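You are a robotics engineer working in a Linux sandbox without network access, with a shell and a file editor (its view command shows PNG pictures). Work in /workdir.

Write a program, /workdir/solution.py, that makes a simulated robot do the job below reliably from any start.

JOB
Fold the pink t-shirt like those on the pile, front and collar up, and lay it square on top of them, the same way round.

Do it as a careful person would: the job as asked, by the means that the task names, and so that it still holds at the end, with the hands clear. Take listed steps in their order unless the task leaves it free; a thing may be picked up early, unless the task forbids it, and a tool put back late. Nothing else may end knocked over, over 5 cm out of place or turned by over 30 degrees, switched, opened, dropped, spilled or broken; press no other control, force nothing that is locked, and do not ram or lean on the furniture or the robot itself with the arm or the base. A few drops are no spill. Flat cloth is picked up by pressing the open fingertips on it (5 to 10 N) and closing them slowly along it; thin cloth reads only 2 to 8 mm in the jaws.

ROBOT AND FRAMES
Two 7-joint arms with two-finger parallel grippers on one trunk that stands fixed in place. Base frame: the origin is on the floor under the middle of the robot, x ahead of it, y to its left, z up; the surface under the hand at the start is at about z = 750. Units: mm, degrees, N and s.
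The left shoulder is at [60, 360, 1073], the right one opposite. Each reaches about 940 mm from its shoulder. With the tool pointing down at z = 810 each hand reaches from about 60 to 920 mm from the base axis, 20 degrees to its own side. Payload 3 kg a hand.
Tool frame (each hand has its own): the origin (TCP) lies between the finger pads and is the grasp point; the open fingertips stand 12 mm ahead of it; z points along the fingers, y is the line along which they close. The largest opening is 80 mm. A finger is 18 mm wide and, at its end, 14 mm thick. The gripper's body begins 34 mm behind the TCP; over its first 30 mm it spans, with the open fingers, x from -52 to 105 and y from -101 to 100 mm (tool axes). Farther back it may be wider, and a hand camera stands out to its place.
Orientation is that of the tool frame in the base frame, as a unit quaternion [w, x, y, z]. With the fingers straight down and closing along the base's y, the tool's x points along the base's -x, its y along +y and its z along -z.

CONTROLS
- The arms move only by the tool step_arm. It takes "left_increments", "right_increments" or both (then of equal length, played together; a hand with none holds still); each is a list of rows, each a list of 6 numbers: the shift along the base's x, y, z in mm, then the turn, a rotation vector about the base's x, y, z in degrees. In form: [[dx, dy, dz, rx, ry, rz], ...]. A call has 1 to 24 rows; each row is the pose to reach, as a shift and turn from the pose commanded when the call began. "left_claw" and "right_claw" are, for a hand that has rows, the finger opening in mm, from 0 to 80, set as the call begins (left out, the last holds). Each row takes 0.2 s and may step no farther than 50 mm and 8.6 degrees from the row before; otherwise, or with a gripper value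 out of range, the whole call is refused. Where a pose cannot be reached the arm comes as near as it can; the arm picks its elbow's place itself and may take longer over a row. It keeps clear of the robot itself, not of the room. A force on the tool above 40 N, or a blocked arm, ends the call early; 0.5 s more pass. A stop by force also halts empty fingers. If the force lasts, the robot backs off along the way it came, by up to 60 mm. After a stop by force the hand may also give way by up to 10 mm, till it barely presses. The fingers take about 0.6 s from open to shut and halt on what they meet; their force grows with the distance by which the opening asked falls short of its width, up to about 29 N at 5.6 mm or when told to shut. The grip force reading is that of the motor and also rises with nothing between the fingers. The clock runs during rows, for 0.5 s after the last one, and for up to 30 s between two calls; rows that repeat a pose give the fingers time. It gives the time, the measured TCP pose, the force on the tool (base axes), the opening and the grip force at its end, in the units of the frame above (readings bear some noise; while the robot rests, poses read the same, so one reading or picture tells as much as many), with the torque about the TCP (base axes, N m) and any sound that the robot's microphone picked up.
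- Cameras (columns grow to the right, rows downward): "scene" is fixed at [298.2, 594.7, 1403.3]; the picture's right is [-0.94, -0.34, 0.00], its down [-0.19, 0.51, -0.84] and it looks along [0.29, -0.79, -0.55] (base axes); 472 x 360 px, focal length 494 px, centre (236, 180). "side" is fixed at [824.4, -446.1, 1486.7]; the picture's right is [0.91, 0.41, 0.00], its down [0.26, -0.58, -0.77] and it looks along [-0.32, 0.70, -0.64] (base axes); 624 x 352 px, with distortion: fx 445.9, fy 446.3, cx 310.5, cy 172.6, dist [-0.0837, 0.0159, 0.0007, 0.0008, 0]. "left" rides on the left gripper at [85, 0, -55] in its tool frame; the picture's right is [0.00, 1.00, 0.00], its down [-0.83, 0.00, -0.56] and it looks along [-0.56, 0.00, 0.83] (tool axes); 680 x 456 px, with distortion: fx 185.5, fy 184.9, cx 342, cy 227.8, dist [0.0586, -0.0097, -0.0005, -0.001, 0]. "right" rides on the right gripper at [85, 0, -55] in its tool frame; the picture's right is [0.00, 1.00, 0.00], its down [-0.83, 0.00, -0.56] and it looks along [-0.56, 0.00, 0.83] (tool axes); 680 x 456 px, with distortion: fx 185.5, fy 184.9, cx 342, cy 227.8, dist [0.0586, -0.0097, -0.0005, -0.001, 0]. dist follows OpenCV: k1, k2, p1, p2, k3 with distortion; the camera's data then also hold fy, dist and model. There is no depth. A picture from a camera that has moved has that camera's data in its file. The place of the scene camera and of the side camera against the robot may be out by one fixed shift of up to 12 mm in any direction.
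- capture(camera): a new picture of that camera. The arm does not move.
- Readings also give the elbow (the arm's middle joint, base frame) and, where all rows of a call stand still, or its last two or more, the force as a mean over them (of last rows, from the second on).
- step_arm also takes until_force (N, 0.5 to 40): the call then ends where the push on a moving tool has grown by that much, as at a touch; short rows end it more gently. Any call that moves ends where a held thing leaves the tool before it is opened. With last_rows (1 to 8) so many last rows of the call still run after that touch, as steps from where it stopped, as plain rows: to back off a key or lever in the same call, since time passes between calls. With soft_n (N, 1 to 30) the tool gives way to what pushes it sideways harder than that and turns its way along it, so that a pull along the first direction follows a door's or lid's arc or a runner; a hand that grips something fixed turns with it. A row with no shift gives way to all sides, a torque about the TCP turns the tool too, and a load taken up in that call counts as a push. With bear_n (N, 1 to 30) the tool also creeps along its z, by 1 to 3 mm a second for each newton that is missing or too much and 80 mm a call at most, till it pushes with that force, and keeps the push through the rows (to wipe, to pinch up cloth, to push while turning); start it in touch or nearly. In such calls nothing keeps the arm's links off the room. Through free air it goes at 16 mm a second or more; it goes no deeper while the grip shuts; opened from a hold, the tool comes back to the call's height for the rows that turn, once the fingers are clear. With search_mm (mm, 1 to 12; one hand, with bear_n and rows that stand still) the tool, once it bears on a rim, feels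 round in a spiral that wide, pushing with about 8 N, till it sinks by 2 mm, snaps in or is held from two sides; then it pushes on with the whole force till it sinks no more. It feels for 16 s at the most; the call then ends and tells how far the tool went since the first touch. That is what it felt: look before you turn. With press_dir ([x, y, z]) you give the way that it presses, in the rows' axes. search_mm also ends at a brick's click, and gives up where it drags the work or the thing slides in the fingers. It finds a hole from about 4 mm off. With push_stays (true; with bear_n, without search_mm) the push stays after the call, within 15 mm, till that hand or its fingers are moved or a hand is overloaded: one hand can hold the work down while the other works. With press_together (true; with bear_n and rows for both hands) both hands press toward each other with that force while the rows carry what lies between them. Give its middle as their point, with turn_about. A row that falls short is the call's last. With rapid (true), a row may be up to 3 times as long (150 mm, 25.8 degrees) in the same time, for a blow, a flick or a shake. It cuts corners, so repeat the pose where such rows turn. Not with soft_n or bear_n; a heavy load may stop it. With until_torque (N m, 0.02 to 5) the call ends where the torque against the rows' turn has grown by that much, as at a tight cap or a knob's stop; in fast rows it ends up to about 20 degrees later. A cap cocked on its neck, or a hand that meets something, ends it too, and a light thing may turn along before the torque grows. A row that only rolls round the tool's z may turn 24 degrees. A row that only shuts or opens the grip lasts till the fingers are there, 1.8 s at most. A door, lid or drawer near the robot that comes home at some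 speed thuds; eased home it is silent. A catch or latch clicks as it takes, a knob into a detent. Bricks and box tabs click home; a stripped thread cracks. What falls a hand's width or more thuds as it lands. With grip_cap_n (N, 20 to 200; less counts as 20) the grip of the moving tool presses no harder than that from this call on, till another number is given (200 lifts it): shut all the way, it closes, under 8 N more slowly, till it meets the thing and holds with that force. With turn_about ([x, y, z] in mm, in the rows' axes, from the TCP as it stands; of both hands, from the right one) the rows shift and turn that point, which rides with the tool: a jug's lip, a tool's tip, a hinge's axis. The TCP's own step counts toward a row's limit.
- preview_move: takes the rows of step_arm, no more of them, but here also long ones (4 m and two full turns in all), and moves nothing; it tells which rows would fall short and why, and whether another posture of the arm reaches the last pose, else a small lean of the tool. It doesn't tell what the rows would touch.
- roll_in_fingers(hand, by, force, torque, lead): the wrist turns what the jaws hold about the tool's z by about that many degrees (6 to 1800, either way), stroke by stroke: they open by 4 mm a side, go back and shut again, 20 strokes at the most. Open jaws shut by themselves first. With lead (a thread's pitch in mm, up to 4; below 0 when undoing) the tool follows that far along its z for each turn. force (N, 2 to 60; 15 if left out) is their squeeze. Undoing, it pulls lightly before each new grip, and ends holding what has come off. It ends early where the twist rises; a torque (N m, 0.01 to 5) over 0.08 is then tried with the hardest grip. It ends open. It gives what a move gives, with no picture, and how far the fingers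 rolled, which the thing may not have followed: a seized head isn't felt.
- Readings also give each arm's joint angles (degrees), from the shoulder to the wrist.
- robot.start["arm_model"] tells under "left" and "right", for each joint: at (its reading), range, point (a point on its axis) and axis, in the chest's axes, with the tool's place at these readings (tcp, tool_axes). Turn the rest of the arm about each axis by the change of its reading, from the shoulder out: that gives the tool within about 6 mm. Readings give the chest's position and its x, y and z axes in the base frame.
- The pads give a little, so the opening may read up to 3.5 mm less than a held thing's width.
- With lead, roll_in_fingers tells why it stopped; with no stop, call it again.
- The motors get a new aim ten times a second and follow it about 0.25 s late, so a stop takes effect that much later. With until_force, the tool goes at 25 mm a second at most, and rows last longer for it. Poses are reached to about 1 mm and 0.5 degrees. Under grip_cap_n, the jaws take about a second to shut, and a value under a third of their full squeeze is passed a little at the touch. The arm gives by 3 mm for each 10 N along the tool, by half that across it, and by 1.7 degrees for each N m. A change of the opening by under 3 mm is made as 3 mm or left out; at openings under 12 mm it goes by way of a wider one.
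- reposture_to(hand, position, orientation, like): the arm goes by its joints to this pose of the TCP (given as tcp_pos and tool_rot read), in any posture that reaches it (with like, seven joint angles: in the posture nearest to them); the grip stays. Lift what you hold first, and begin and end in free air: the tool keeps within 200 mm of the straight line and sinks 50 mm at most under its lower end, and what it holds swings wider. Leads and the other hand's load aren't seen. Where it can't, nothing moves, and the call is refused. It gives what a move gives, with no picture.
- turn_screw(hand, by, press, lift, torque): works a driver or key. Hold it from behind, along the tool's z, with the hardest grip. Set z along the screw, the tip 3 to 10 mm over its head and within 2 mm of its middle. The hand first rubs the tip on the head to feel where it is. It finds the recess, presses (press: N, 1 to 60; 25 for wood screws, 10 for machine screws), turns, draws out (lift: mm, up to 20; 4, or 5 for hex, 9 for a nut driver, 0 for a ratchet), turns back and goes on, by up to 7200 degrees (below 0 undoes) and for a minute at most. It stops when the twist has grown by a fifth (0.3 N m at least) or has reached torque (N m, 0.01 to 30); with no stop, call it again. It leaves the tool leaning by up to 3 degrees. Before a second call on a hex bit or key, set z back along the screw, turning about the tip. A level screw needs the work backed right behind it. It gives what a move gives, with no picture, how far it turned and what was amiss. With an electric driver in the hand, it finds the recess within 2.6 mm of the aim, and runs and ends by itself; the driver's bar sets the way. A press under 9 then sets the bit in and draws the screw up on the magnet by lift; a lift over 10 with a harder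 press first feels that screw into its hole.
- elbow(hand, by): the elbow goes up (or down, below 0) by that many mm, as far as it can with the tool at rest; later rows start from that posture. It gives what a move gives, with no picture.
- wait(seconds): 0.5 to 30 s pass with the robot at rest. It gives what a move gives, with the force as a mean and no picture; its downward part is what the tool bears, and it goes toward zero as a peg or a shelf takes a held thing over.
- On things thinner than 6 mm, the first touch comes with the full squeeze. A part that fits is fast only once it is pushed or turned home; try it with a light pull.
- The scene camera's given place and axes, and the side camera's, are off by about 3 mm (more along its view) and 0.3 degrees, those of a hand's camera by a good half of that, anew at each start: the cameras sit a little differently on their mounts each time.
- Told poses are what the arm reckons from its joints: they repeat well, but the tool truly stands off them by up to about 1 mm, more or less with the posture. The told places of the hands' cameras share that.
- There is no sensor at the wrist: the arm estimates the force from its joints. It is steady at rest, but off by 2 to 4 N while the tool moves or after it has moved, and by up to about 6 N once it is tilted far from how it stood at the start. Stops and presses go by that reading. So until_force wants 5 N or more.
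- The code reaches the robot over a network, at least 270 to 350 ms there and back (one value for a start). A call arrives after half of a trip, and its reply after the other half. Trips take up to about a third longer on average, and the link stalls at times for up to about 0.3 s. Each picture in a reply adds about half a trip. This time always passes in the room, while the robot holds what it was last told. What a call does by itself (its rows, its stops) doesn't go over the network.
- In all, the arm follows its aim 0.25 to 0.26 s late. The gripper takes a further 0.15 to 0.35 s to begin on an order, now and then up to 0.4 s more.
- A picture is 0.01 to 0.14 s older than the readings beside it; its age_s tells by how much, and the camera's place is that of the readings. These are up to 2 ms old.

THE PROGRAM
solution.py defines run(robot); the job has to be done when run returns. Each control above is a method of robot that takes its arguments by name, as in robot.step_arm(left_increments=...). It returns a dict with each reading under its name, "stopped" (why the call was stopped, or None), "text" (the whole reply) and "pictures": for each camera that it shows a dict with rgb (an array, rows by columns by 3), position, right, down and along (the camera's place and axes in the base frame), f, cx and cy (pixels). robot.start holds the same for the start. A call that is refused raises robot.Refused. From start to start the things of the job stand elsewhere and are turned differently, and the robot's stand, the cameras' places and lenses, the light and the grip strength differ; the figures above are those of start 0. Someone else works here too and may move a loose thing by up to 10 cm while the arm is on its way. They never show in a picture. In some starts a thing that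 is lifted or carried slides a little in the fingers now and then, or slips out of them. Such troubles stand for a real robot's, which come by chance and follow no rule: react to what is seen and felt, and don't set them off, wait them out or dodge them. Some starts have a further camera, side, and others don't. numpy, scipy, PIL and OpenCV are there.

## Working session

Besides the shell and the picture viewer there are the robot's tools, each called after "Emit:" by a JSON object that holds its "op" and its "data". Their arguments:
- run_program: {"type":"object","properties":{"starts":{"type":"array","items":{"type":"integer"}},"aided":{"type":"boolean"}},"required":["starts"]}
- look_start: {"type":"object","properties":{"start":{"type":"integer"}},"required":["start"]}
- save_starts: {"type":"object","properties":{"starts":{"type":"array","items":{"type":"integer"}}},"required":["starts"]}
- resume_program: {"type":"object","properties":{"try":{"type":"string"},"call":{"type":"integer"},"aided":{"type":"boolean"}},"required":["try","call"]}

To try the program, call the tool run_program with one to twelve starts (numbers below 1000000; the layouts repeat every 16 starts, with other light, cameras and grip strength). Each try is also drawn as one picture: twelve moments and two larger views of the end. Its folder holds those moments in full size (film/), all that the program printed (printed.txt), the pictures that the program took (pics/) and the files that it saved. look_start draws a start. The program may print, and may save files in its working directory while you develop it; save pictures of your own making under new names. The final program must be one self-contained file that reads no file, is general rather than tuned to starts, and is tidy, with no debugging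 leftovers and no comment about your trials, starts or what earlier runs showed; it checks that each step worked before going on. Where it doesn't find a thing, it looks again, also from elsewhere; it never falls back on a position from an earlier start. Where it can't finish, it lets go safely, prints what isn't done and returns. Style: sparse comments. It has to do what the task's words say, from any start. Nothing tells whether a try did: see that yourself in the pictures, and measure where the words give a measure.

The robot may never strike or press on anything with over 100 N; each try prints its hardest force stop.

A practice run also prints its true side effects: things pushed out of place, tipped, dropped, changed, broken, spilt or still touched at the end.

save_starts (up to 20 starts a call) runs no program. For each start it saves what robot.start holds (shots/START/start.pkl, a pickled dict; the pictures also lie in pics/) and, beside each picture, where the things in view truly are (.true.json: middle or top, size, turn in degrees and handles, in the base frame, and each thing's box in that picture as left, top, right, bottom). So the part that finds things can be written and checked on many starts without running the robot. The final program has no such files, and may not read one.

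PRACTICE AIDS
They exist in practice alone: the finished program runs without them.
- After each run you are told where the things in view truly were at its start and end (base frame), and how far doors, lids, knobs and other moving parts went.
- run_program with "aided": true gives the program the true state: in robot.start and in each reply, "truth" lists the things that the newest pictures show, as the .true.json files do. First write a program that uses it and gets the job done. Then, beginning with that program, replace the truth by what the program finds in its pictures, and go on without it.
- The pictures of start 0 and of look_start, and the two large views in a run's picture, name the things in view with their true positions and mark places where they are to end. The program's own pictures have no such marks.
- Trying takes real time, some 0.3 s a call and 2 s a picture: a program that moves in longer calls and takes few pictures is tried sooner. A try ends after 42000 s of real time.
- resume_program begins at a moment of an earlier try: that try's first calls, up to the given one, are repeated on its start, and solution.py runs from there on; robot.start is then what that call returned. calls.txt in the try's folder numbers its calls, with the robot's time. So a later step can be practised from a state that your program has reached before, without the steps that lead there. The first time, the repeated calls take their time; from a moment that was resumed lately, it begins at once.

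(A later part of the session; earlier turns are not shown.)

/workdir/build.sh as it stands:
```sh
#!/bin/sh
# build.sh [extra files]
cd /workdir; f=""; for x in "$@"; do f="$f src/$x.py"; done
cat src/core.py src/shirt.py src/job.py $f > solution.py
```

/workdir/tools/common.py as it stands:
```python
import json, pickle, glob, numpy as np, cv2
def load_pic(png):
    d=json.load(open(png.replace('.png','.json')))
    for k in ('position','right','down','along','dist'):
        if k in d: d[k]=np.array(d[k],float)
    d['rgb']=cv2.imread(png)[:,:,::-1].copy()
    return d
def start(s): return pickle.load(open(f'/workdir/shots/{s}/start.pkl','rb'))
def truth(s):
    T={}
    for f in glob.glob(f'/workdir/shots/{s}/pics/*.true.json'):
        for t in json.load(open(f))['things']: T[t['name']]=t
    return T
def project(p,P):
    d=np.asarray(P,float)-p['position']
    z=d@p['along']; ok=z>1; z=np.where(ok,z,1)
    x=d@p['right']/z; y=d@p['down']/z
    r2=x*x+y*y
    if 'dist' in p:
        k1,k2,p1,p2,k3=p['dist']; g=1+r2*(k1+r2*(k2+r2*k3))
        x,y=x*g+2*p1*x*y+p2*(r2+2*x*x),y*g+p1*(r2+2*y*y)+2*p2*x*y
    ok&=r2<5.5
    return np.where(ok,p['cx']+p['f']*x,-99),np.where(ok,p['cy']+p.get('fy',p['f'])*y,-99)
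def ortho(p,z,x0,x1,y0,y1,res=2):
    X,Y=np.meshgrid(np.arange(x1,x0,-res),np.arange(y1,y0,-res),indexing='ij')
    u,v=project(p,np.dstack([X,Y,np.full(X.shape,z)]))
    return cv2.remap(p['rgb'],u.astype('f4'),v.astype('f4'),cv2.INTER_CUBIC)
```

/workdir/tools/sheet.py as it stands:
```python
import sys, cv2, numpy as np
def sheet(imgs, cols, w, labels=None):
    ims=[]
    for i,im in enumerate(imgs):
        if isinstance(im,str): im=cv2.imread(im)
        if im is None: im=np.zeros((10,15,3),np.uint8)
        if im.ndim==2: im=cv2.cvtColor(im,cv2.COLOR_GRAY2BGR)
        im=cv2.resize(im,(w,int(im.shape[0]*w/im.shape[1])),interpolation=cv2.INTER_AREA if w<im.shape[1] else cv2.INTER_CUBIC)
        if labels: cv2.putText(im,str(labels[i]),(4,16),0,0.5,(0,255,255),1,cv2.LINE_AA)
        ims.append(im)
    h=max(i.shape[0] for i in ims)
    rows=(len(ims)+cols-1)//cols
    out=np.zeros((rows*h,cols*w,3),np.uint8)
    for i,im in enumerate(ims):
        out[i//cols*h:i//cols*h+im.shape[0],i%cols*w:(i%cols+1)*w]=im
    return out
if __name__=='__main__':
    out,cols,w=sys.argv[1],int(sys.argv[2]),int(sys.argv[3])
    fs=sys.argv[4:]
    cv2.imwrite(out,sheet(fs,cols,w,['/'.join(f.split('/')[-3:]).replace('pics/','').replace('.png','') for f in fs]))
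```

Emit:
{"op": "run_program", "data": {"starts": [1,4,5,7,8,10,11,14,19,29,35,47], "aided": true}}

```text
start 1: the program ran to its end; ended at 140 s after 62 calls; force stops 0; side effects: none; picture: runs/022_start1/film.png
truly, at the start (base frame, mm): pink t-shirt middle [644.0, 26.0, 772.0], its own corners (two of the hem, then the upper outer ends) [[592.0, 6.0, 753.0], [649.0, 31.0, 752.0], [672.0, -38.0, 751.0], [608.0, 144.0, 751.0]], the middle of its top edge [692.0, 57.0, 752.0], 22% lying open; folded teal t-shirt middle [640.0, -415.0, 781.0], turned -89.0 degrees; folded cream t-shirt middle [650.0, -411.0, 760.0], turned -91.0 degrees
truly, at the end (base frame, mm): pink t-shirt middle [644.0, 26.0, 772.0], its own corners (two of the hem, then the upper outer ends) [[592.0, 6.0, 753.0], [649.0, 31.0, 752.0], [672.0, -38.0, 751.0], [608.0, 144.0, 751.0]], the middle of its top edge [692.0, 57.0, 752.0], 22% lying open; folded teal t-shirt middle [640.0, -415.0, 781.0], turned -89.0 degrees; folded cream t-shirt middle [650.0, -411.0, 760.0], turned -91.0 degrees; perforated press basket middle [705.0, -660.0, 775.0], turned -90.0 degrees; black press plate middle [595.0, -675.0, 765.0], turned -90.0 degrees; pomegranate half middle [490.0, -685.0, 763.0], turned -90.0 degrees; steel juice pan middle [688.0, -775.0, 760.0], turned -90.0 degrees
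done 140 333

start 4: the program ran to its end; ended at 171 s after 73 calls; force stops 0; side effects: none; picture: runs/022_start4/film.png
truly, at the start (base frame, mm): pink t-shirt middle [727.0, 237.0, 772.0], its own corners (two of the hem, then the upper outer ends) [[698.0, 190.0, 753.0], [727.0, 244.0, 752.0], [789.0, 204.0, 751.0], [626.0, 308.0, 752.0]], the middle of its top edge [745.0, 292.0, 752.0], 22% lying open; folded teal t-shirt middle [958.0, -53.0, 781.0], turned -44.0 degrees; folded cream t-shirt middle [962.0, -43.0, 760.0], turned -46.0 degrees
truly, at the end (base frame, mm): pink t-shirt middle [727.0, 237.0, 772.0], its own corners (two of the hem, then the upper outer ends) [[698.0, 190.0, 753.0], [727.0, 244.0, 752.0], [789.0, 204.0, 751.0], [626.0, 308.0, 752.0]], the middle of its top edge [745.0, 292.0, 752.0], 22% lying open
truly, parts that move: light switch rocker turns from -7 (shut) to 7 (open) degrees: 7 at the start, 7 to 7 on the way, 7 at the end
done 171 396

start 5: the program ran to its end; ended at 144 s after 62 calls; force stops 0; side effects: none; picture: runs/022_start5/film.png
truly, at the start (base frame, mm): pink t-shirt middle [587.0, -282.0, 772.0], its own corners (two of the hem, then the upper outer ends) [[532.0, -290.0, 753.0], [592.0, -278.0, 752.0], [601.0, -351.0, 751.0], [577.0, -159.0, 751.0]], the middle of its top edge [641.0, -261.0, 752.0], 22% lying open; folded teal t-shirt middle [540.0, -714.0, 781.0], turned -89.0 degrees; folded cream t-shirt middle [550.0, -710.0, 760.0], turned -91.0 degrees
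truly, at the end (base frame, mm): pink t-shirt middle [587.0, -282.0, 772.0], its own corners (two of the hem, then the upper outer ends) [[532.0, -290.0, 753.0], [592.0, -278.0, 752.0], [601.0, -351.0, 751.0], [577.0, -159.0, 751.0]], the middle of its top edge [641.0, -261.0, 752.0], 22% lying open; folded teal t-shirt middle [540.0, -714.0, 781.0], turned -89.0 degrees; folded cream t-shirt middle [550.0, -710.0, 760.0], turned -91.0 degrees; perforated press basket middle [605.0, -960.0, 775.0], turned -90.0 degrees; black press plate middle [495.0, -975.0, 765.0], turned -90.0 degrees; pomegranate half middle [390.0, -985.0, 763.0], turned -90.0 degrees; steel juice pan middle [588.0, -1075.0, 760.0], turned -90.0 degrees
truly, parts that move: light switch rocker turns from -7 (shut) to 7 (open) degrees: 7 at the start, 7 to 7 on the way, 7 at the end
done 143 332

start 7: the program ran to its end; ended at 143 s after 62 calls; force stops 0; side effects: none; picture: runs/022_start7/film.png
truly, at the start (base frame, mm): pink t-shirt middle [570.0, -221.0, 772.0], its own corners (two of the hem, then the upper outer ends) [[520.0, -246.0, 753.0], [574.0, -215.0, 752.0], [605.0, -282.0, 751.0], [522.0, -108.0, 751.0]], the middle of its top edge [615.0, -184.0, 752.0], 22% lying open; folded teal t-shirt middle [540.0, -614.0, 781.0], turned -89.0 degrees; folded cream t-shirt middle [550.0, -610.0, 760.0], turned -91.0 degrees
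truly, at the end (base frame, mm): pink t-shirt middle [570.0, -221.0, 772.0], its own corners (two of the hem, then the upper outer ends) [[520.0, -246.0, 753.0], [574.0, -215.0, 752.0], [605.0, -282.0, 751.0], [522.0, -108.0, 751.0]], the middle of its top edge [615.0, -184.0, 752.0], 22% lying open; folded teal t-shirt middle [540.0, -614.0, 781.0], turned -89.0 degrees; folded cream t-shirt middle [550.0, -610.0, 760.0], turned -91.0 degrees; perforated press basket middle [605.0, -860.0, 775.0], turned -90.0 degrees; black press plate middle [495.0, -875.0, 765.0], turned -90.0 degrees; pomegranate half middle [390.0, -885.0, 763.0], turned -90.0 degrees; steel juice pan middle [588.0, -975.0, 760.0], turned -90.0 degrees
done 142 335

start 8: the program ran to its end; ended at 172 s after 74 calls; force stops 0; side effects: none; picture: runs/022_start8/film.png
truly, at the start (base frame, mm): pink t-shirt middle [642.0, 240.0, 772.0], its own corners (two of the hem, then the upper outer ends) [[606.0, 198.0, 753.0], [644.0, 247.0, 752.0], [698.0, 198.0, 751.0], [554.0, 326.0, 751.0]], the middle of its top edge [669.0, 292.0, 752.0], 22% lying open; folded teal t-shirt middle [887.0, -124.0, 781.0], turned -44.0 degrees; folded cream t-shirt middle [891.0, -114.0, 760.0], turned -46.0 degrees
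truly, at the end (base frame, mm): pink t-shirt middle [642.0, 240.0, 772.0], its own corners (two of the hem, then the upper outer ends) [[606.0, 198.0, 753.0], [644.0, 247.0, 752.0], [698.0, 198.0, 751.0], [554.0, 326.0, 751.0]], the middle of its top edge [669.0, 292.0, 752.0], 22% lying open; folded teal t-shirt middle [887.0, -124.0, 781.0], turned -44.0 degrees
truly, parts that move: light switch rocker turns from -7 (shut) to 7 (open) degrees: 7 at the start, 7 to 7 on the way, 7 at the end
done 172 388

start 10: the program ran to its end; ended at 141 s after 62 calls; force stops 0; side effects: none; picture: runs/022_start10/film.png
truly, at the start (base frame, mm): pink t-shirt middle [550.0, -251.0, 772.0], its own corners (two of the hem, then the upper outer ends) [[496.0, -264.0, 753.0], [555.0, -246.0, 752.0], [570.0, -318.0, 751.0], [529.0, -130.0, 752.0]], the middle of its top edge [602.0, -226.0, 752.0], 22% lying open; folded teal t-shirt middle [490.0, -614.0, 781.0], turned -89.0 degrees; folded cream t-shirt middle [500.0, -610.0, 760.0], turned -91.0 degrees
truly, at the end (base frame, mm): pink t-shirt middle [550.0, -251.0, 772.0], its own corners (two of the hem, then the upper outer ends) [[496.0, -264.0, 753.0], [555.0, -246.0, 752.0], [570.0, -318.0, 751.0], [529.0, -130.0, 752.0]], the middle of its top edge [602.0, -226.0, 752.0], 22% lying open; folded teal t-shirt middle [490.0, -614.0, 781.0], turned -89.0 degrees; folded cream t-shirt middle [500.0, -610.0, 760.0], turned -91.0 degrees; perforated press basket middle [555.0, -860.0, 775.0], turned -90.0 degrees; black press plate middle [445.0, -875.0, 765.0], turned -90.0 degrees; pomegranate half middle [340.0, -885.0, 763.0], turned -90.0 degrees; steel juice pan middle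 [538.0, -975.0, 760.0], turned -90.0 degrees
truly, parts that move: light switch rocker turns from -7 (shut) to 7 (open) degrees: 7 at the start, 7 to 7 on the way, 7 at the end
done 140 332

start 11: the program ran to its end; ended at 139 s after 62 calls; force stops 0; side effects: none; picture: runs/022_start11/film.png
truly, at the start (base frame, mm): pink t-shirt middle [590.0, -245.0, 772.0], its own corners (two of the hem, then the upper outer ends) [[537.0, -264.0, 753.0], [594.0, -240.0, 752.0], [617.0, -310.0, 751.0], [557.0, -127.0, 752.0]], the middle of its top edge [639.0, -215.0, 752.0], 22% lying open; folded teal t-shirt middle [490.0, -615.0, 781.0], turned -89.0 degrees; folded cream t-shirt middle [500.0, -611.0, 760.0], turned -91.0 degrees
truly, at the end (base frame, mm): pink t-shirt middle [590.0, -245.0, 772.0], its own corners (two of the hem, then the upper outer ends) [[537.0, -264.0, 753.0], [594.0, -240.0, 752.0], [617.0, -310.0, 751.0], [557.0, -127.0, 752.0]], the middle of its top edge [639.0, -215.0, 752.0], 22% lying open; folded teal t-shirt middle [490.0, -615.0, 781.0], turned -89.0 degrees; folded cream t-shirt middle [500.0, -611.0, 760.0], turned -91.0 degrees; perforated press basket middle [555.0, -860.0, 775.0], turned -90.0 degrees; black press plate middle [445.0, -875.0, 765.0], turned -90.0 degrees; pomegranate half middle [340.0, -885.0, 763.0], turned -90.0 degrees; steel juice pan middle [538.0, -975.0, 760.0], turned -90.0 degrees
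truly, parts that move: door lever turns from 0 (shut) to 40 (open) degrees: -0 at the start, -0 to -0 on the way, -0 at the end
done 139 319

start 14: the program ran to its end; ended at 146 s after 62 calls; force stops 0; side effects: none; picture: runs/022_start14/film.png
truly, at the start (base frame, mm): pink t-shirt middle [565.0, -161.0, 772.0], its own corners (two of the hem, then the upper outer ends) [[518.0, -190.0, 753.0], [568.0, -154.0, 752.0], [605.0, -218.0, 751.0], [507.0, -52.0, 751.0]], the middle of its top edge [606.0, -120.0, 752.0], 22% lying open; folded teal t-shirt middle [490.0, -614.0, 781.0], turned -89.0 degrees; folded cream t-shirt middle [500.0, -610.0, 760.0], turned -91.0 degrees
truly, at the end (base frame, mm): pink t-shirt middle [565.0, -161.0, 772.0], its own corners (two of the hem, then the upper outer ends) [[518.0, -190.0, 753.0], [568.0, -154.0, 752.0], [605.0, -218.0, 751.0], [507.0, -52.0, 751.0]], the middle of its top edge [606.0, -120.0, 752.0], 22% lying open; folded teal t-shirt middle [490.0, -614.0, 781.0], turned -89.0 degrees; folded cream t-shirt middle [500.0, -610.0, 760.0], turned -91.0 degrees; perforated press basket middle [555.0, -860.0, 775.0], turned -90.0 degrees; black press plate middle [445.0, -875.0, 765.0], turned -90.0 degrees; pomegranate half middle [340.0, -885.0, 763.0], turned -90.0 degrees
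done 146 334

start 19: the program ran to its end; ended at 136 s after 62 calls; force stops 0; side effects: none; picture: runs/022_start19/film.png
truly, at the start (base frame, mm): pink t-shirt middle [610.0, -244.0, 772.0], its own corners (two of the hem, then the upper outer ends) [[574.0, -287.0, 753.0], [611.0, -237.0, 752.0], [666.0, -287.0, 751.0], [522.0, -158.0, 752.0]], the middle of its top edge [637.0, -193.0, 752.0], 22% lying open; folded teal t-shirt middle [540.0, -664.0, 781.0], turned -89.0 degrees; folded cream t-shirt middle [550.0, -660.0, 760.0], turned -91.0 degrees
truly, at the end (base frame, mm): pink t-shirt middle [610.0, -244.0, 772.0], its own corners (two of the hem, then the upper outer ends) [[574.0, -287.0, 753.0], [611.0, -237.0, 752.0], [666.0, -287.0, 751.0], [522.0, -158.0, 752.0]], the middle of its top edge [637.0, -193.0, 752.0], 22% lying open; folded teal t-shirt middle [540.0, -664.0, 781.0], turned -89.0 degrees; folded cream t-shirt middle [550.0, -660.0, 760.0], turned -91.0 degrees; perforated press basket middle [605.0, -910.0, 775.0], turned -90.0 degrees; black press plate middle [495.0, -925.0, 765.0], turned -90.0 degrees; pomegranate half middle [390.0, -935.0, 763.0], turned -90.0 degrees; steel juice pan middle [588.0, -1025.0, 760.0], turned -90.0 degrees
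truly, parts that move: light switch rocker turns from -7 (shut) to 7 (open) degrees: 7 at the start, 7 to 7 on the way, 7 at the end
done 136 316

start 29: the program ran to its end; ended at 138 s after 61 calls; force stops 0; side effects: none; picture: runs/022_start29/film.png
truly, at the start (base frame, mm): pink t-shirt middle [701.0, -206.0, 772.0], its own corners (two of the hem, then the upper outer ends) [[661.0, -244.0, 753.0], [703.0, -199.0, 752.0], [752.0, -254.0, 751.0], [622.0, -111.0, 752.0]], the middle of its top edge [733.0, -158.0, 752.0], 22% lying open; folded teal t-shirt middle [640.0, -614.0, 781.0], turned -89.0 degrees; folded cream t-shirt middle [650.0, -610.0, 760.0], turned -91.0 degrees
truly, at the end (base frame, mm): pink t-shirt middle [701.0, -206.0, 772.0], its own corners (two of the hem, then the upper outer ends) [[661.0, -244.0, 753.0], [703.0, -199.0, 752.0], [752.0, -254.0, 751.0], [622.0, -111.0, 752.0]], the middle of its top edge [733.0, -158.0, 752.0], 22% lying open; folded teal t-shirt middle [640.0, -614.0, 781.0], turned -89.0 degrees; folded cream t-shirt middle [650.0, -610.0, 760.0], turned -91.0 degrees; perforated press basket middle [705.0, -860.0, 775.0], turned -90.0 degrees; black press plate middle [595.0, -875.0, 765.0], turned -90.0 degrees; pomegranate half middle [490.0, -885.0, 763.0], turned -90.0 degrees; steel juice pan middle [688.0, -975.0, 760.0], turned -90.0 degrees
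truly, parts that move: light switch rocker turns from -7 (shut) to 7 (open) degrees: 7 at the start, 7 to 7 on the way, 7 at the end
done 138 326

start 35: the program ran to its end; ended at 177 s after 76 calls; force stops 0; side effects: none; picture: runs/022_start35/film.png
truly, at the start (base frame, mm): pink t-shirt middle [610.0, -245.0, 772.0], its own corners (two of the hem, then the upper outer ends) [[574.0, -287.0, 753.0], [611.0, -238.0, 752.0], [666.0, -287.0, 751.0], [522.0, -159.0, 752.0]], the middle of its top edge [637.0, -193.0, 752.0], 22% lying open; folded teal t-shirt middle [540.0, -665.0, 781.0], turned -89.0 degrees; folded cream t-shirt middle [550.0, -661.0, 760.0], turned -91.0 degrees; light switch rocker middle [986.0, -50.0, 1193.0], turned to 7.0 degrees (shut -7.0, open 7.0)
truly, at the end (base frame, mm): pink t-shirt middle [610.0, -245.0, 772.0], its own corners (two of the hem, then the upper outer ends) [[574.0, -287.0, 753.0], [611.0, -238.0, 752.0], [666.0, -287.0, 751.0], [522.0, -159.0, 752.0]], the middle of its top edge [637.0, -193.0, 752.0], 22% lying open
truly, parts that move: light switch rocker turns from -7 (shut) to 7 (open) degrees: 7 at the start, 7 to 7 on the way, 7 at the end; door lever turns from 0 (shut) to 40 (open) degrees: -0 at the start, -0 to -0 on the way, -0 at the end
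cap 177 397

start 47: the program ran to its end; ended at 177 s after 75 calls; force stops 0; side effects: none; picture: runs/022_start47/film.png
truly, at the start (base frame, mm): pink t-shirt middle [668.0, -224.0, 772.0], its own corners (two of the hem, then the upper outer ends) [[615.0, -240.0, 753.0], [673.0, -219.0, 752.0], [692.0, -290.0, 751.0], [641.0, -104.0, 751.0]], the middle of its top edge [719.0, -196.0, 752.0], 22% lying open
truly, at the end (base frame, mm): pink t-shirt middle [668.0, -224.0, 772.0], its own corners (two of the hem, then the upper outer ends) [[615.0, -240.0, 753.0], [673.0, -219.0, 752.0], [692.0, -290.0, 751.0], [641.0, -104.0, 751.0]], the middle of its top edge [719.0, -196.0, 752.0], 22% lying open
truly, parts that move: light switch rocker turns from -7 (shut) to 7 (open) degrees: 7 at the start, 7 to 7 on the way, 7 at the end
cap 176 401
```

```bash
cd /workdir; for d in runs/022_start*; do echo $d $(grep -c -E 'WHY|SLACK|MISHAP|reposture' $d/log.txt); grep -E 'WHY|SLACK|MISHAP|reposture' $d/log.txt | cut -c1-200; done; cut -c1-150 runs/022_start7/log.txt | grep '^#' | awk '{print $1,$2,$3,$4,$5}' | tr '\n' ';'
```

```text
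runs/022_start1 0
runs/022_start10 0
runs/022_start11 0
runs/022_start14 0
runs/022_start19 0
runs/022_start29 0
runs/022_start35 1
  MISHAP it is not smooth
runs/022_start4 0
runs/022_start47 1
  MISHAP it is not smooth
runs/022_start5 0
runs/022_start7 0
runs/022_start8 0
#1 look<survey t=2.9 +2.9 2r;#3 cap right [[520,-246,753],[574,-215,752],[605,-282,751],[522,-108,751]] neck;#4 view_from_above<find_pile t=5.8 +2.9 2r;#5 cap right [[520,-246,753],[574,-215,752],[605,-282,751],[522,-108,751]] neck;#6 press<pinch t=9.6 +3.8 7r;#7 pinch<pick_up t=11.6 +2.0 1r;#8 take_lowest_point<open_out t=18.2 +6.6 24r;#9 take_lowest_point<open_out t=19.8 +1.6 3r;#11 press<pinch t=23.3 +3.5 7r;#12 pinch<take_lowest_point t=25.2 +1.9 1r;#13 take_lowest_point<open_out t=32.4 +7.2 24r;#14 take_lowest_point<open_out t=34.2 +1.8 4r;#15 cap right [[520,-246,753],[574,-215,752],[605,-282,751],[522,-108,751]] neck;#16 press<pinch t=37.9 +3.7 8r;#17 pinch<take_lowest_point t=40.1 +2.2 1r;#18 stretch_and_lay<open_out t=42.6 +2.5 7r;#19 stretch_and_lay<open_out t=45.4 +2.8 6r;#20 stretch_and_lay<open_out t=50.5 +5.1 17r;#21 look<let_go t=54.4 +3.9 9r;#23 cap right [[520,-246,753],[574,-215,752],[605,-282,751],[522,-108,751]] neck;#24 press<pinch t=59.2 +4.8 10r;#25 pinch<lay_by_hem t=61.8 +2.6 1r;#26 lay_by_hem<spread t=65.1 +3.3 12r;#27 lay_by_hem<spread t=68.7 +3.6 14r;#28 look<let_go t=73.3 +4.6 12r;#30 cap right [[520,-246,753],[574,-215,752],[605,-282,751],[522,-108,751]] neck;#31 press<pinch t=77.9 +4.6 8r;#32 pinch<fold t=79.4 +1.5 1r;#33 fold<fold t=82.2 +2.8 9r;#34 look<let_go t=85.9 +3.7 8r;#36 cap right [[520,-246,753],[574,-215,752],[605,-282,751],[522,-108,751]] neck;#37 press<pinch t=90.0 +4.1 7r;#38 pinch<fold t=91.4 +1.4 1r;#39 fold<fold t=94.0 +2.6 9r;#40 look<let_go t=97.8 +3.8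 8r;#42 cap right [[520,-246,753],[574,-215,752],[605,-282,751],[522,-108,751]] neck;#43 press<pinch t=101.8 +4.0 10r;#44 pinch<fold t=104.7 +2.9 1r;#45 fold<fold t=108.0 +3.3 12r;#46 look<let_go t=111.6 +3.6 11r;#48 cap right [[520,-246,753],[574,-215,752],[605,-282,751],[522,-108,751]] neck;#49 view_from_above<find_pile t=114.8 +3.2 3r;#50 cap right [[520,-246,753],[574,-215,752],[605,-282,751],[522,-108,751]] neck;#51 press<pinch t=119.0 +4.2 10r;#52 pinch<stack t=120.8 +1.8 1r;#53 stack t=125.9 +5.1 21r;#54 stack t=130.3 +4.4 18r;#55 stack t=133.5 +3.2 9r;#56 stroke<finish t=137.6 +4.1 16r;#57 view_from_above<flaws t=139.3 +1.7 3r;#58 cap right [[520,-246,753],[574,-215,752],[605,-282,751],[522,-108,751]] neck;#59 flaws<finish t=141.0 +1.7 2r;#60 cap right [[520,-246,753],[574,-215,752],[605,-282,751],[522,-108,751]] neck;#61 flaws<finish t=142.5 +1.5 1r;#62 cap right [[520,-246,753],[574,-215,752],[605,-282,751],[522,-108,751]] neck;
```

```bash
cd /workdir && ./build.sh debug var1 real1 && python -c "import ast;ast.parse(open('solution.py').read())" && for f in core shirt job; do cp src/$f.py src/${f}_023.py; done
```

```text
(no output)
```

Emit:
{"op": "run_program", "data": {"starts": [176,178,179,180,181,183,184,186,187,189,190,191], "aided": true}}

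```text
start 176: the program ran to its end; ended at 213 s after 80 calls; force stops 0; side effects: none; picture: runs/023_start176/film.png
truly, at the start (base frame, mm): pink t-shirt middle [602.0, 41.0, 772.0], its own corners (two of the hem, then the upper outer ends) [[549.0, 25.0, 753.0], [607.0, 46.0, 752.0], [627.0, -25.0, 751.0], [574.0, 161.0, 751.0]], the middle of its top edge [652.0, 70.0, 752.0], 22% lying open; folded teal t-shirt middle [540.0, -414.0, 781.0], turned -89.0 degrees; folded cream t-shirt middle [550.0, -410.0, 760.0], turned -91.0 degrees
truly, at the end (base frame, mm): pink t-shirt middle [529.0, -414.0, 806.0], its own corners (two of the hem, then the upper outer ends) [[635.0, -366.0, 793.0], [638.0, -499.0, 792.0], [535.0, -368.0, 802.0], [555.0, -433.0, 804.0]], the middle of its top edge [649.0, -416.0, 793.0], 27% lying open; folded teal t-shirt middle [540.0, -414.0, 781.0], turned -89.0 degrees; folded cream t-shirt middle [550.0, -410.0, 760.0], turned -91.0 degrees; perforated press basket middle [605.0, -660.0, 775.0], turned -90.0 degrees; black press plate middle [495.0, -675.0, 765.0], turned -90.0 degrees; pomegranate half middle [390.0, -685.0, 763.0], turned -90.0 degrees; steel juice pan middle [588.0, -775.0, 760.0], turned -90.0 degrees; white drain disc middle [455.0, -775.0, 754.0], turned -90.0 degrees
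done 212 9294

start 178: the program ran to its end; ended at 220 s after 84 calls; force stops 0; side effects: none; picture: runs/023_start178/film.png
truly, at the start (base frame, mm): pink t-shirt middle [646.0, -221.0, 772.0], its own corners (two of the hem, then the upper outer ends) [[605.0, -259.0, 753.0], [648.0, -214.0, 752.0], [696.0, -270.0, 751.0], [569.0, -125.0, 751.0]], the middle of its top edge [679.0, -174.0, 752.0], 21% lying open; folded teal t-shirt middle [540.0, -664.0, 781.0], turned -89.0 degrees; folded cream t-shirt middle [550.0, -660.0, 760.0], turned -91.0 degrees
truly, at the end (base frame, mm): pink t-shirt middle [526.0, -669.0, 806.0], its own corners (two of the hem, then the upper outer ends) [[634.0, -593.0, 797.0], [613.0, -739.0, 810.0], [518.0, -635.0, 806.0], [562.0, -684.0, 809.0]], the middle of its top edge [645.0, -678.0, 793.0], 27% lying open; folded teal t-shirt middle [540.0, -664.0, 781.0], turned -89.0 degrees; folded cream t-shirt middle [550.0, -660.0, 760.0], turned -91.0 degrees; perforated press basket middle [605.0, -910.0, 775.0], turned -90.0 degrees; black press plate middle [495.0, -925.0, 765.0], turned -90.0 degrees; pomegranate half middle [390.0, -935.0, 763.0], turned -90.0 degrees; steel juice pan middle [588.0, -1025.0, 760.0], turned -90.0 degrees; white drain disc middle [455.0, -1025.0, 754.0], turned -90.0 degrees
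truly, parts that move: door lever turns from 0 (shut) to 40 (open) degrees: -0 at the start, -0 to -0 on the way, -0 at the end
cap 219 9934

start 179: the program ran to its end; ended at 267 s after 100 calls; force stops 0; side effects: none; picture: runs/023_start179/film.png
truly, at the start (base frame, mm): pink t-shirt middle [610.0, -244.0, 772.0], its own corners (two of the hem, then the upper outer ends) [[574.0, -287.0, 753.0], [611.0, -237.0, 752.0], [666.0, -287.0, 751.0], [522.0, -158.0, 752.0]], the middle of its top edge [637.0, -193.0, 752.0], 22% lying open; folded teal t-shirt middle [540.0, -664.0, 781.0], turned -89.0 degrees; folded cream t-shirt middle [550.0, -660.0, 760.0], turned -91.0 degrees
truly, at the end (base frame, mm): pink t-shirt middle [539.0, -664.0, 806.0], its own corners (two of the hem, then the upper outer ends) [[631.0, -617.0, 798.0], [640.0, -729.0, 798.0], [571.0, -651.0, 805.0], [541.0, -668.0, 811.0]], the middle of its top edge [658.0, -680.0, 788.0], 26% lying open; folded teal t-shirt middle [540.0, -664.0, 781.0], turned -89.0 degrees; folded cream t-shirt middle [550.0, -660.0, 760.0], turned -91.0 degrees; perforated press basket middle [605.0, -910.0, 775.0], turned -90.0 degrees; black press plate middle [495.0, -925.0, 765.0], turned -90.0 degrees; pomegranate half middle [390.0, -935.0, 763.0], turned -90.0 degrees; steel juice pan middle [588.0, -1025.0, 760.0], turned -90.0 degrees; white drain disc middle [455.0, -1025.0, 754.0], turned -90.0 degrees
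done 266 12223

start 180: the program ran to its end; ended at 303 s after 108 calls; force stops 0; side effects: none; picture: runs/023_start180/film.png
truly, at the start (base frame, mm): pink t-shirt middle [727.0, 237.0, 772.0], its own corners (two of the hem, then the upper outer ends) [[698.0, 190.0, 753.0], [727.0, 244.0, 752.0], [789.0, 204.0, 751.0], [626.0, 308.0, 752.0]], the middle of its top edge [745.0, 292.0, 752.0], 22% lying open
truly, at the end (base frame, mm): pink t-shirt middle [675.0, 288.0, 756.0], its own corners (two of the hem, then the upper outer ends) [[426.0, 320.0, 759.0], [546.0, 509.0, 764.0], [876.0, 354.0, 767.0], [780.0, 219.0, 758.0]], the middle of its top edge [831.0, 168.0, 752.0], 73% lying open; light switch rocker middle [838.0, 697.0, 1193.0], turned to 7.0 degrees (shut -7.0, open 7.0)
truly, parts that move: light switch rocker turns from -7 (shut) to 7 (open) degrees: 7 at the start, 7 to 7 on the way, 7 at the end; door lever turns from 0 (shut) to 40 (open) degrees: -0 at the start, -0 to -0 on the way, -0 at the end
cap 302 13133

start 181: the program ran to its end; ended at 277 s after 106 calls; force stops 0; side effects: none; picture: runs/023_start181/film.png
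truly, at the start (base frame, mm): pink t-shirt middle [587.0, -282.0, 772.0], its own corners (two of the hem, then the upper outer ends) [[532.0, -290.0, 753.0], [592.0, -278.0, 752.0], [601.0, -351.0, 751.0], [577.0, -159.0, 751.0]], the middle of its top edge [641.0, -261.0, 752.0], 22% lying open; folded teal t-shirt middle [540.0, -714.0, 781.0], turned -89.0 degrees; folded cream t-shirt middle [550.0, -710.0, 760.0], turned -91.0 degrees
truly, at the end (base frame, mm): pink t-shirt middle [529.0, -719.0, 806.0], its own corners (two of the hem, then the upper outer ends) [[620.0, -657.0, 800.0], [636.0, -785.0, 794.0], [548.0, -683.0, 805.0], [538.0, -767.0, 797.0]], the middle of its top edge [649.0, -717.0, 793.0], 27% lying open; folded teal t-shirt middle [540.0, -714.0, 781.0], turned -89.0 degrees; folded cream t-shirt middle [550.0, -710.0, 760.0], turned -91.0 degrees; perforated press basket middle [605.0, -960.0, 775.0], turned -90.0 degrees; black press plate middle [495.0, -975.0, 765.0], turned -90.0 degrees; pomegranate half middle [390.0, -985.0, 763.0], turned -90.0 degrees; steel juice pan middle [588.0, -1075.0, 760.0], turned -90.0 degrees; white drain disc middle [455.0, -1075.0, 754.0], turned -90.0 degrees
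done 276 12821

start 183: the program ran to its end; ended at 183 s after 69 calls; force stops 0; side effects: none; picture: runs/023_start183/film.png
truly, at the start (base frame, mm): pink t-shirt middle [570.0, -221.0, 772.0], its own corners (two of the hem, then the upper outer ends) [[520.0, -246.0, 753.0], [574.0, -215.0, 752.0], [605.0, -282.0, 751.0], [522.0, -108.0, 751.0]], the middle of its top edge [615.0, -184.0, 752.0], 22% lying open; folded teal t-shirt middle [540.0, -614.0, 781.0], turned -89.0 degrees; folded cream t-shirt middle [550.0, -610.0, 760.0], turned -91.0 degrees
truly, at the end (base frame, mm): pink t-shirt middle [532.0, -617.0, 808.0], its own corners (two of the hem, then the upper outer ends) [[624.0, -573.0, 796.0], [631.0, -660.0, 802.0], [540.0, -584.0, 813.0], [547.0, -655.0, 807.0]], the middle of its top edge [646.0, -616.0, 793.0], 26% lying open; folded teal t-shirt middle [540.0, -614.0, 781.0], turned -89.0 degrees; folded cream t-shirt middle [550.0, -610.0, 760.0], turned -91.0 degrees; perforated press basket middle [605.0, -860.0, 775.0], turned -90.0 degrees; black press plate middle [495.0, -875.0, 765.0], turned -90.0 degrees; pomegranate half middle [390.0, -885.0, 763.0], turned -90.0 degrees; steel juice pan middle [588.0, -975.0, 760.0], turned -90.0 degrees; white drain disc middle [455.0, -975.0, 754.0], turned -90.0 degrees
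done 183 8679

start 184: the program ran to its end; ended at 302 s after 115 calls; force stops 0; side effects: pink tee is still touched; picture: runs/023_start184/film.png
truly, at the start (base frame, mm): pink t-shirt middle [642.0, 240.0, 772.0], its own corners (two of the hem, then the upper outer ends) [[606.0, 198.0, 753.0], [644.0, 247.0, 752.0], [698.0, 198.0, 751.0], [554.0, 326.0, 751.0]], the middle of its top edge [669.0, 292.0, 752.0], 22% lying open
truly, at the end (base frame, mm): pink t-shirt middle [586.0, 243.0, 758.0], its own corners (two of the hem, then the upper outer ends) [[825.0, 221.0, 755.0], [743.0, 84.0, 779.0], [521.0, 320.0, 777.0], [491.0, 279.0, 769.0]], the middle of its top edge [405.0, 328.0, 753.0], 54% lying open; folded cream t-shirt middle [891.0, -114.0, 760.0], turned -46.0 degrees; folded teal t-shirt middle [887.0, -124.0, 781.0], turned -44.0 degrees
truly, parts that move: door lever turns from 0 (shut) to 40 (open) degrees: -0 at the start, -0 to -0 on the way, -0 at the end
cap 302 13184

start 186: the program ran to its end; ended at 193 s after 70 calls; force stops 0; side effects: none; picture: runs/023_start186/film.png
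truly, at the start (base frame, mm): pink t-shirt middle [550.0, -251.0, 772.0], its own corners (two of the hem, then the upper outer ends) [[496.0, -264.0, 753.0], [555.0, -246.0, 752.0], [570.0, -318.0, 751.0], [529.0, -130.0, 752.0]], the middle of its top edge [602.0, -226.0, 752.0], 22% lying open; folded teal t-shirt middle [490.0, -614.0, 781.0], turned -89.0 degrees; folded cream t-shirt middle [500.0, -610.0, 760.0], turned -91.0 degrees
truly, at the end (base frame, mm): pink t-shirt middle [470.0, -619.0, 804.0], its own corners (two of the hem, then the upper outer ends) [[558.0, -539.0, 797.0], [582.0, -689.0, 801.0], [491.0, -584.0, 802.0], [476.0, -658.0, 797.0]], the middle of its top edge [589.0, -626.0, 793.0], 28% lying open; folded teal t-shirt middle [490.0, -614.0, 781.0], turned -89.0 degrees; folded cream t-shirt middle [500.0, -610.0, 760.0], turned -91.0 degrees; perforated press basket middle [555.0, -860.0, 775.0], turned -90.0 degrees; black press plate middle [445.0, -875.0, 765.0], turned -90.0 degrees; pomegranate half middle [340.0, -885.0, 763.0], turned -90.0 degrees; steel juice pan middle [538.0, -975.0, 760.0], turned -90.0 degrees; white drain disc middle [405.0, -975.0, 754.0], turned -90.0 degrees
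done 192 8752

start 187: the program ran to its end; ended at 316 s after 124 calls; force stops 2, the hardest at 71 N; side effects: none; picture: runs/023_start187/film.png
truly, at the start (base frame, mm): pink t-shirt middle [590.0, -245.0, 772.0], its own corners (two of the hem, then the upper outer ends) [[537.0, -264.0, 753.0], [594.0, -240.0, 752.0], [617.0, -310.0, 751.0], [557.0, -126.0, 752.0]], the middle of its top edge [639.0, -214.0, 752.0], 22% lying open; light switch rocker middle [936.0, 0.0, 1193.0], turned to 7.0 degrees (shut -7.0, open 7.0); folded teal t-shirt middle [490.0, -614.0, 781.0], turned -89.0 degrees; folded cream t-shirt middle [500.0, -610.0, 760.0], turned -91.0 degrees
truly, at the end (base frame, mm): pink t-shirt middle [476.0, -621.0, 806.0], its own corners (two of the hem, then the upper outer ends) [[600.0, -570.0, 793.0], [567.0, -680.0, 797.0], [500.0, -599.0, 800.0], [498.0, -673.0, 806.0]], the middle of its top edge [598.0, -626.0, 795.0], 27% lying open; folded teal t-shirt middle [490.0, -614.0, 781.0], turned -89.0 degrees; folded cream t-shirt middle [500.0, -610.0, 760.0], turned -91.0 degrees; perforated press basket middle [555.0, -860.0, 775.0], turned -90.0 degrees; black press plate middle [445.0, -875.0, 765.0], turned -90.0 degrees; pomegranate half middle [340.0, -885.0, 763.0], turned -90.0 degrees; steel juice pan middle [538.0, -975.0, 760.0], turned -90.0 degrees; white drain disc middle [405.0, -975.0, 754.0], turned -90.0 degrees
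truly, parts that move: light switch rocker turns from -7 (shut) to 7 (open) degrees: 7 at the start, 7 to 7 on the way, 7 at the end; door lever turns from 0 (shut) to 40 (open) degrees: -0 at the start, -0 to -0 on the way, -0 at the end
cap 315 13112

start 189: the program ran to its end; ended at 242 s after 91 calls; force stops 0; side effects: none; picture: runs/023_start189/film.png
truly, at the start (base frame, mm): pink t-shirt middle [701.0, -206.0, 772.0], its own corners (two of the hem, then the upper outer ends) [[661.0, -244.0, 753.0], [703.0, -199.0, 752.0], [752.0, -254.0, 751.0], [622.0, -111.0, 752.0]], the middle of its top edge [733.0, -158.0, 752.0], 22% lying open; folded teal t-shirt middle [640.0, -614.0, 781.0], turned -89.0 degrees; folded cream t-shirt middle [650.0, -610.0, 760.0], turned -91.0 degrees
truly, at the end (base frame, mm): pink t-shirt middle [628.0, -620.0, 806.0], its own corners (two of the hem, then the upper outer ends) [[735.0, -537.0, 804.0], [709.0, -685.0, 796.0], [651.0, -601.0, 812.0], [642.0, -651.0, 797.0]], the middle of its top edge [746.0, -632.0, 793.0], 28% lying open; folded teal t-shirt middle [640.0, -614.0, 781.0], turned -89.0 degrees; folded cream t-shirt middle [650.0, -610.0, 760.0], turned -91.0 degrees; perforated press basket middle [705.0, -860.0, 775.0], turned -90.0 degrees; black press plate middle [595.0, -875.0, 765.0], turned -90.0 degrees; pomegranate half middle [490.0, -885.0, 763.0], turned -90.0 degrees; steel juice pan middle [688.0, -975.0, 760.0], turned -90.0 degrees; white drain disc middle [555.0, -975.0, 754.0], turned -90.0 degrees
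done 241 11434

start 190: the program ran to its end; ended at 259 s after 103 calls; force stops 0; side effects: none; picture: runs/023_start190/film.png
truly, at the start (base frame, mm): pink t-shirt middle [565.0, -161.0, 772.0], its own corners (two of the hem, then the upper outer ends) [[518.0, -190.0, 753.0], [568.0, -154.0, 752.0], [605.0, -218.0, 751.0], [507.0, -52.0, 751.0]], the middle of its top edge [606.0, -120.0, 752.0], 22% lying open; folded teal t-shirt middle [490.0, -614.0, 781.0], turned -89.0 degrees; folded cream t-shirt middle [500.0, -610.0, 760.0], turned -91.0 degrees
truly, at the end (base frame, mm): pink t-shirt middle [487.0, -618.0, 808.0], its own corners (two of the hem, then the upper outer ends) [[562.0, -569.0, 798.0], [596.0, -672.0, 795.0], [491.0, -593.0, 799.0], [551.0, -616.0, 819.0]], the middle of its top edge [594.0, -632.0, 802.0], 24% lying open; folded teal t-shirt middle [490.0, -614.0, 781.0], turned -89.0 degrees; folded cream t-shirt middle [500.0, -610.0, 760.0], turned -91.0 degrees; perforated press basket middle [555.0, -860.0, 775.0], turned -90.0 degrees; black press plate middle [445.0, -875.0, 765.0], turned -90.0 degrees; pomegranate half middle [340.0, -885.0, 763.0], turned -90.0 degrees; steel juice pan middle [538.0, -975.0, 760.0], turned -90.0 degrees; white drain disc middle [405.0, -975.0, 754.0], turned -90.0 degrees
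truly, parts that move: door lever turns from 0 (shut) to 40 (open) degrees: -0 at the start, -0 to -0 on the way, -0 at the end
done 258 11717

start 191: the program ran to its end; ended at 161 s after 61 calls; force stops 0; side effects: none; picture: runs/023_start191/film.png
truly, at the start (base frame, mm): pink t-shirt middle [668.0, -224.0, 772.0], its own corners (two of the hem, then the upper outer ends) [[615.0, -240.0, 753.0], [673.0, -219.0, 752.0], [692.0, -290.0, 751.0], [641.0, -104.0, 751.0]], the middle of its top edge [719.0, -196.0, 752.0], 22% lying open; folded teal t-shirt middle [640.0, -664.0, 781.0], turned -89.0 degrees
truly, at the end (base frame, mm): pink t-shirt middle [633.0, -666.0, 807.0], its own corners (two of the hem, then the upper outer ends) [[753.0, -611.0, 810.0], [750.0, -711.0, 806.0], [628.0, -630.0, 809.0], [639.0, -701.0, 800.0]], the middle of its top edge [744.0, -657.0, 809.0], 25% lying open; folded teal t-shirt middle [640.0, -664.0, 781.0], turned -89.0 degrees; folded cream t-shirt middle [650.0, -660.0, 760.0], turned -91.0 degrees; perforated press basket middle [705.0, -910.0, 775.0], turned -90.0 degrees; black press plate middle [595.0, -925.0, 765.0], turned -90.0 degrees; pomegranate half middle [490.0, -935.0, 763.0], turned -90.0 degrees; steel juice pan middle [688.0, -1025.0, 760.0], turned -90.0 degrees; white drain disc middle [555.0, -1025.0, 754.0], turned -90.0 degrees
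done 161 6490
```

```bash
cd /workdir; for d in runs/023_start*; do echo "== $d"; grep -E 'MISHAP|FLAWS|crest|collar|furrows|VARIANT|laid|reposture' $d/log.txt | tr '\n' ';' | cut -c1-600; echo; done; cat tools/stacks.py
```

```text
== runs/023_start176
VARIANT 15.0 9.0;  laid sleeves;  furrows 5.5;  crest 80.0;  collar -4.0;  FLAWS [];

== runs/023_start178
VARIANT 15.0 9.0;  MISHAP the cloth slipped out;  laid sleeves;  furrows 7.7;  crest 89.0;  collar 4.0;  FLAWS ['it is not smooth'];

== runs/023_start179
VARIANT 15.0 9.0;#50 reposture right 3.9 [-4.2,11.3,-5.2,88.6,-1.2,92,-9.4];  laid sleeves;  furrows 8.1;  crest 80.0;  collar -6.0;  FLAWS [];

== runs/023_start180
VARIANT 20.0 11.0;  MISHAP the cloth slipped out;  MISHAP the cloth slipped out;  MISHAP the cloth slipped out;  laid sleeves;

== runs/023_start181
VARIANT 15.0 9.0;  laid corners;#64 reposture right 4.4 [-2.4,11.4,-12.7,88.7,-0.4,91.9,-15.1];  laid sleeves;  furrows 8.0;  crest 80.0;  collar 2.0;  FLAWS [];

== runs/023_start183
VARIANT 20.0 11.0;  furrows 5.9;  crest 74.0;  collar 0.0;  FLAWS [];

== runs/023_start184
VARIANT 15.0 9.0;  MISHAP the cloth slipped out;  laid corners;

== runs/023_start186
VARIANT 20.0 11.0;  laid sleeves;  furrows 7.7;  crest 77.0;  collar -10.0;  FLAWS [];

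== runs/023_start187
VARIANT 15.0 9.0;  laid sleeves;  MISHAP stopped in row 3 (right hand): the force on the tool passed its limit at 45 N (the readings are from after the stop); the commanded pose is now the me;  laid sleeves;#82 reposture right 4.2 [8.3,2,-7.5,100.6,0.8,89.6,0.8];  furrows 6.2;  crest 77.0;  collar 14.0;  FLAWS ['it is not square on the pile'];

== runs/023_start189
VARIANT 20.0 11.0;  laid sleeves;  furrows 4.3;  crest 86.0;  collar -18.0;  FLAWS [];

== runs/023_start190
VARIANT 15.0 9.0;  laid sleeves;  furrows 17.6;  crest 83.0;  collar 6.0;  FLAWS [];

== runs/023_start191
VARIANT 15.0 9.0;  furrows 14.2;  crest 80.0;  collar -2.0;  FLAWS [];

# stacks.py RUN: the top view of each inspection on the pile
import sys; sys.path.insert(0,'/workdir/tools')
from crest import trips, sheet, np, cv2
from common import ortho
ims=[];names=[]
for run in sys.argv[1:]:
  for name,P,caps in trips(run):
    p=caps[0][0]; s=150
    im=ortho(p,800,P[0]-s,P[0]+s,P[1]-s,P[1]+s,2*s/300)[:,:,::-1].copy()
    im=np.clip(im*(170/np.percentile(im,85)),0,255).astype(np.uint8)
    ims.append(im); names.append(name+' z%d'%(caps[0][1]['top_z']-750) if caps[0][1] else name)
cv2.imwrite('/workdir/v/a.png',sheet(ims,6,300,names))
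```

```bash
cd /workdir && python tools/stacks.py 023 && cp v/a.png v/stacks.png && python tools/packets.py 023 && cp v/a.png v/packets.png; cat tools/seq.py; cat tools/profile.py | head -30
```

```text
# seq.py RUN start: one line per look, with the step that led to it
import sys,re
for s in sys.argv[2:]:
    out=[];prev='';t=0
    for l in open('/workdir/runs/%s_start%s/log.txt'%(sys.argv[1],s)):
        m=re.match(r'#(\d+) (\S+) t=([\d.]+)',l)
        if m:
            t=float(m[3])
            if not m[2].startswith('look'): prev=m[2].split('<')[0]
            elif 'stroke' in m[2]: prev='stroke'
        m=re.match(r'#(\d+) cap right',l)
        if m: out.append('%s#%s@%d'%(prev[:7],m[1],t))
        if 'TRUNK' in l: out.append('(T%s)'%l.split()[2])
        if 'front' in l and 'True' in l: out.append('F')
        if 'MISHAP' in l: out.append('!!'+l[9:25])
    print(s,*out)
# profile.py RUN: half widths along the trunk after each side-fold step
import sys,re,glob,pickle
exec(''.join(open('/workdir/src/%s.py'%n).read() for n in('core','shirt')))
X=[-185,-140,-90,-40,10,60,110,150]
for d in sorted(glob.glob('/workdir/runs/%s_*'%sys.argv[1])):
    step=None; L=open(d+'/log.txt').read().split('\n')
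    for l in L:
        m=re.match(r'  TRUNK err \S+ \[(\S+),(\S+)\] (\S+)',l)
        if m: P=Piece(); P.centre=np.array([float(m[1]),float(m[2])]); P.angle=float(m[3])
        m=re.match(r'  (sleeve|hemfold) (-?1)',l)
        if m: step=(m[1][:3],int(m[2]))
        m=re.match(r'#(\d+) cap right',l)
        if m and step:
            n=int(m[1]); vs=[View(pickle.load(open(f,'rb'))[0]) for f in (d+'/cap%03d_left.pkl'%(n-1),d+'/cap%03d_right.pkl'%n)]
            P.see(biggest(closed(opened(np.any([v.pink for v in vs],0)&~np.any([v.wood for v in vs],0),3),4)))
            def w(s):
                o=[]
                for x in X:
                    try:o.append(int(s*P.side(s,x,8)))
                    except Mishap:o.append(0)
                return ' '.join('%3d'%v for v in o)
            print(d[-3:],'%3d'%n,step[0],'%2d'%step[1],w(step[1]),' | other',w(-step[1])); step=None
```

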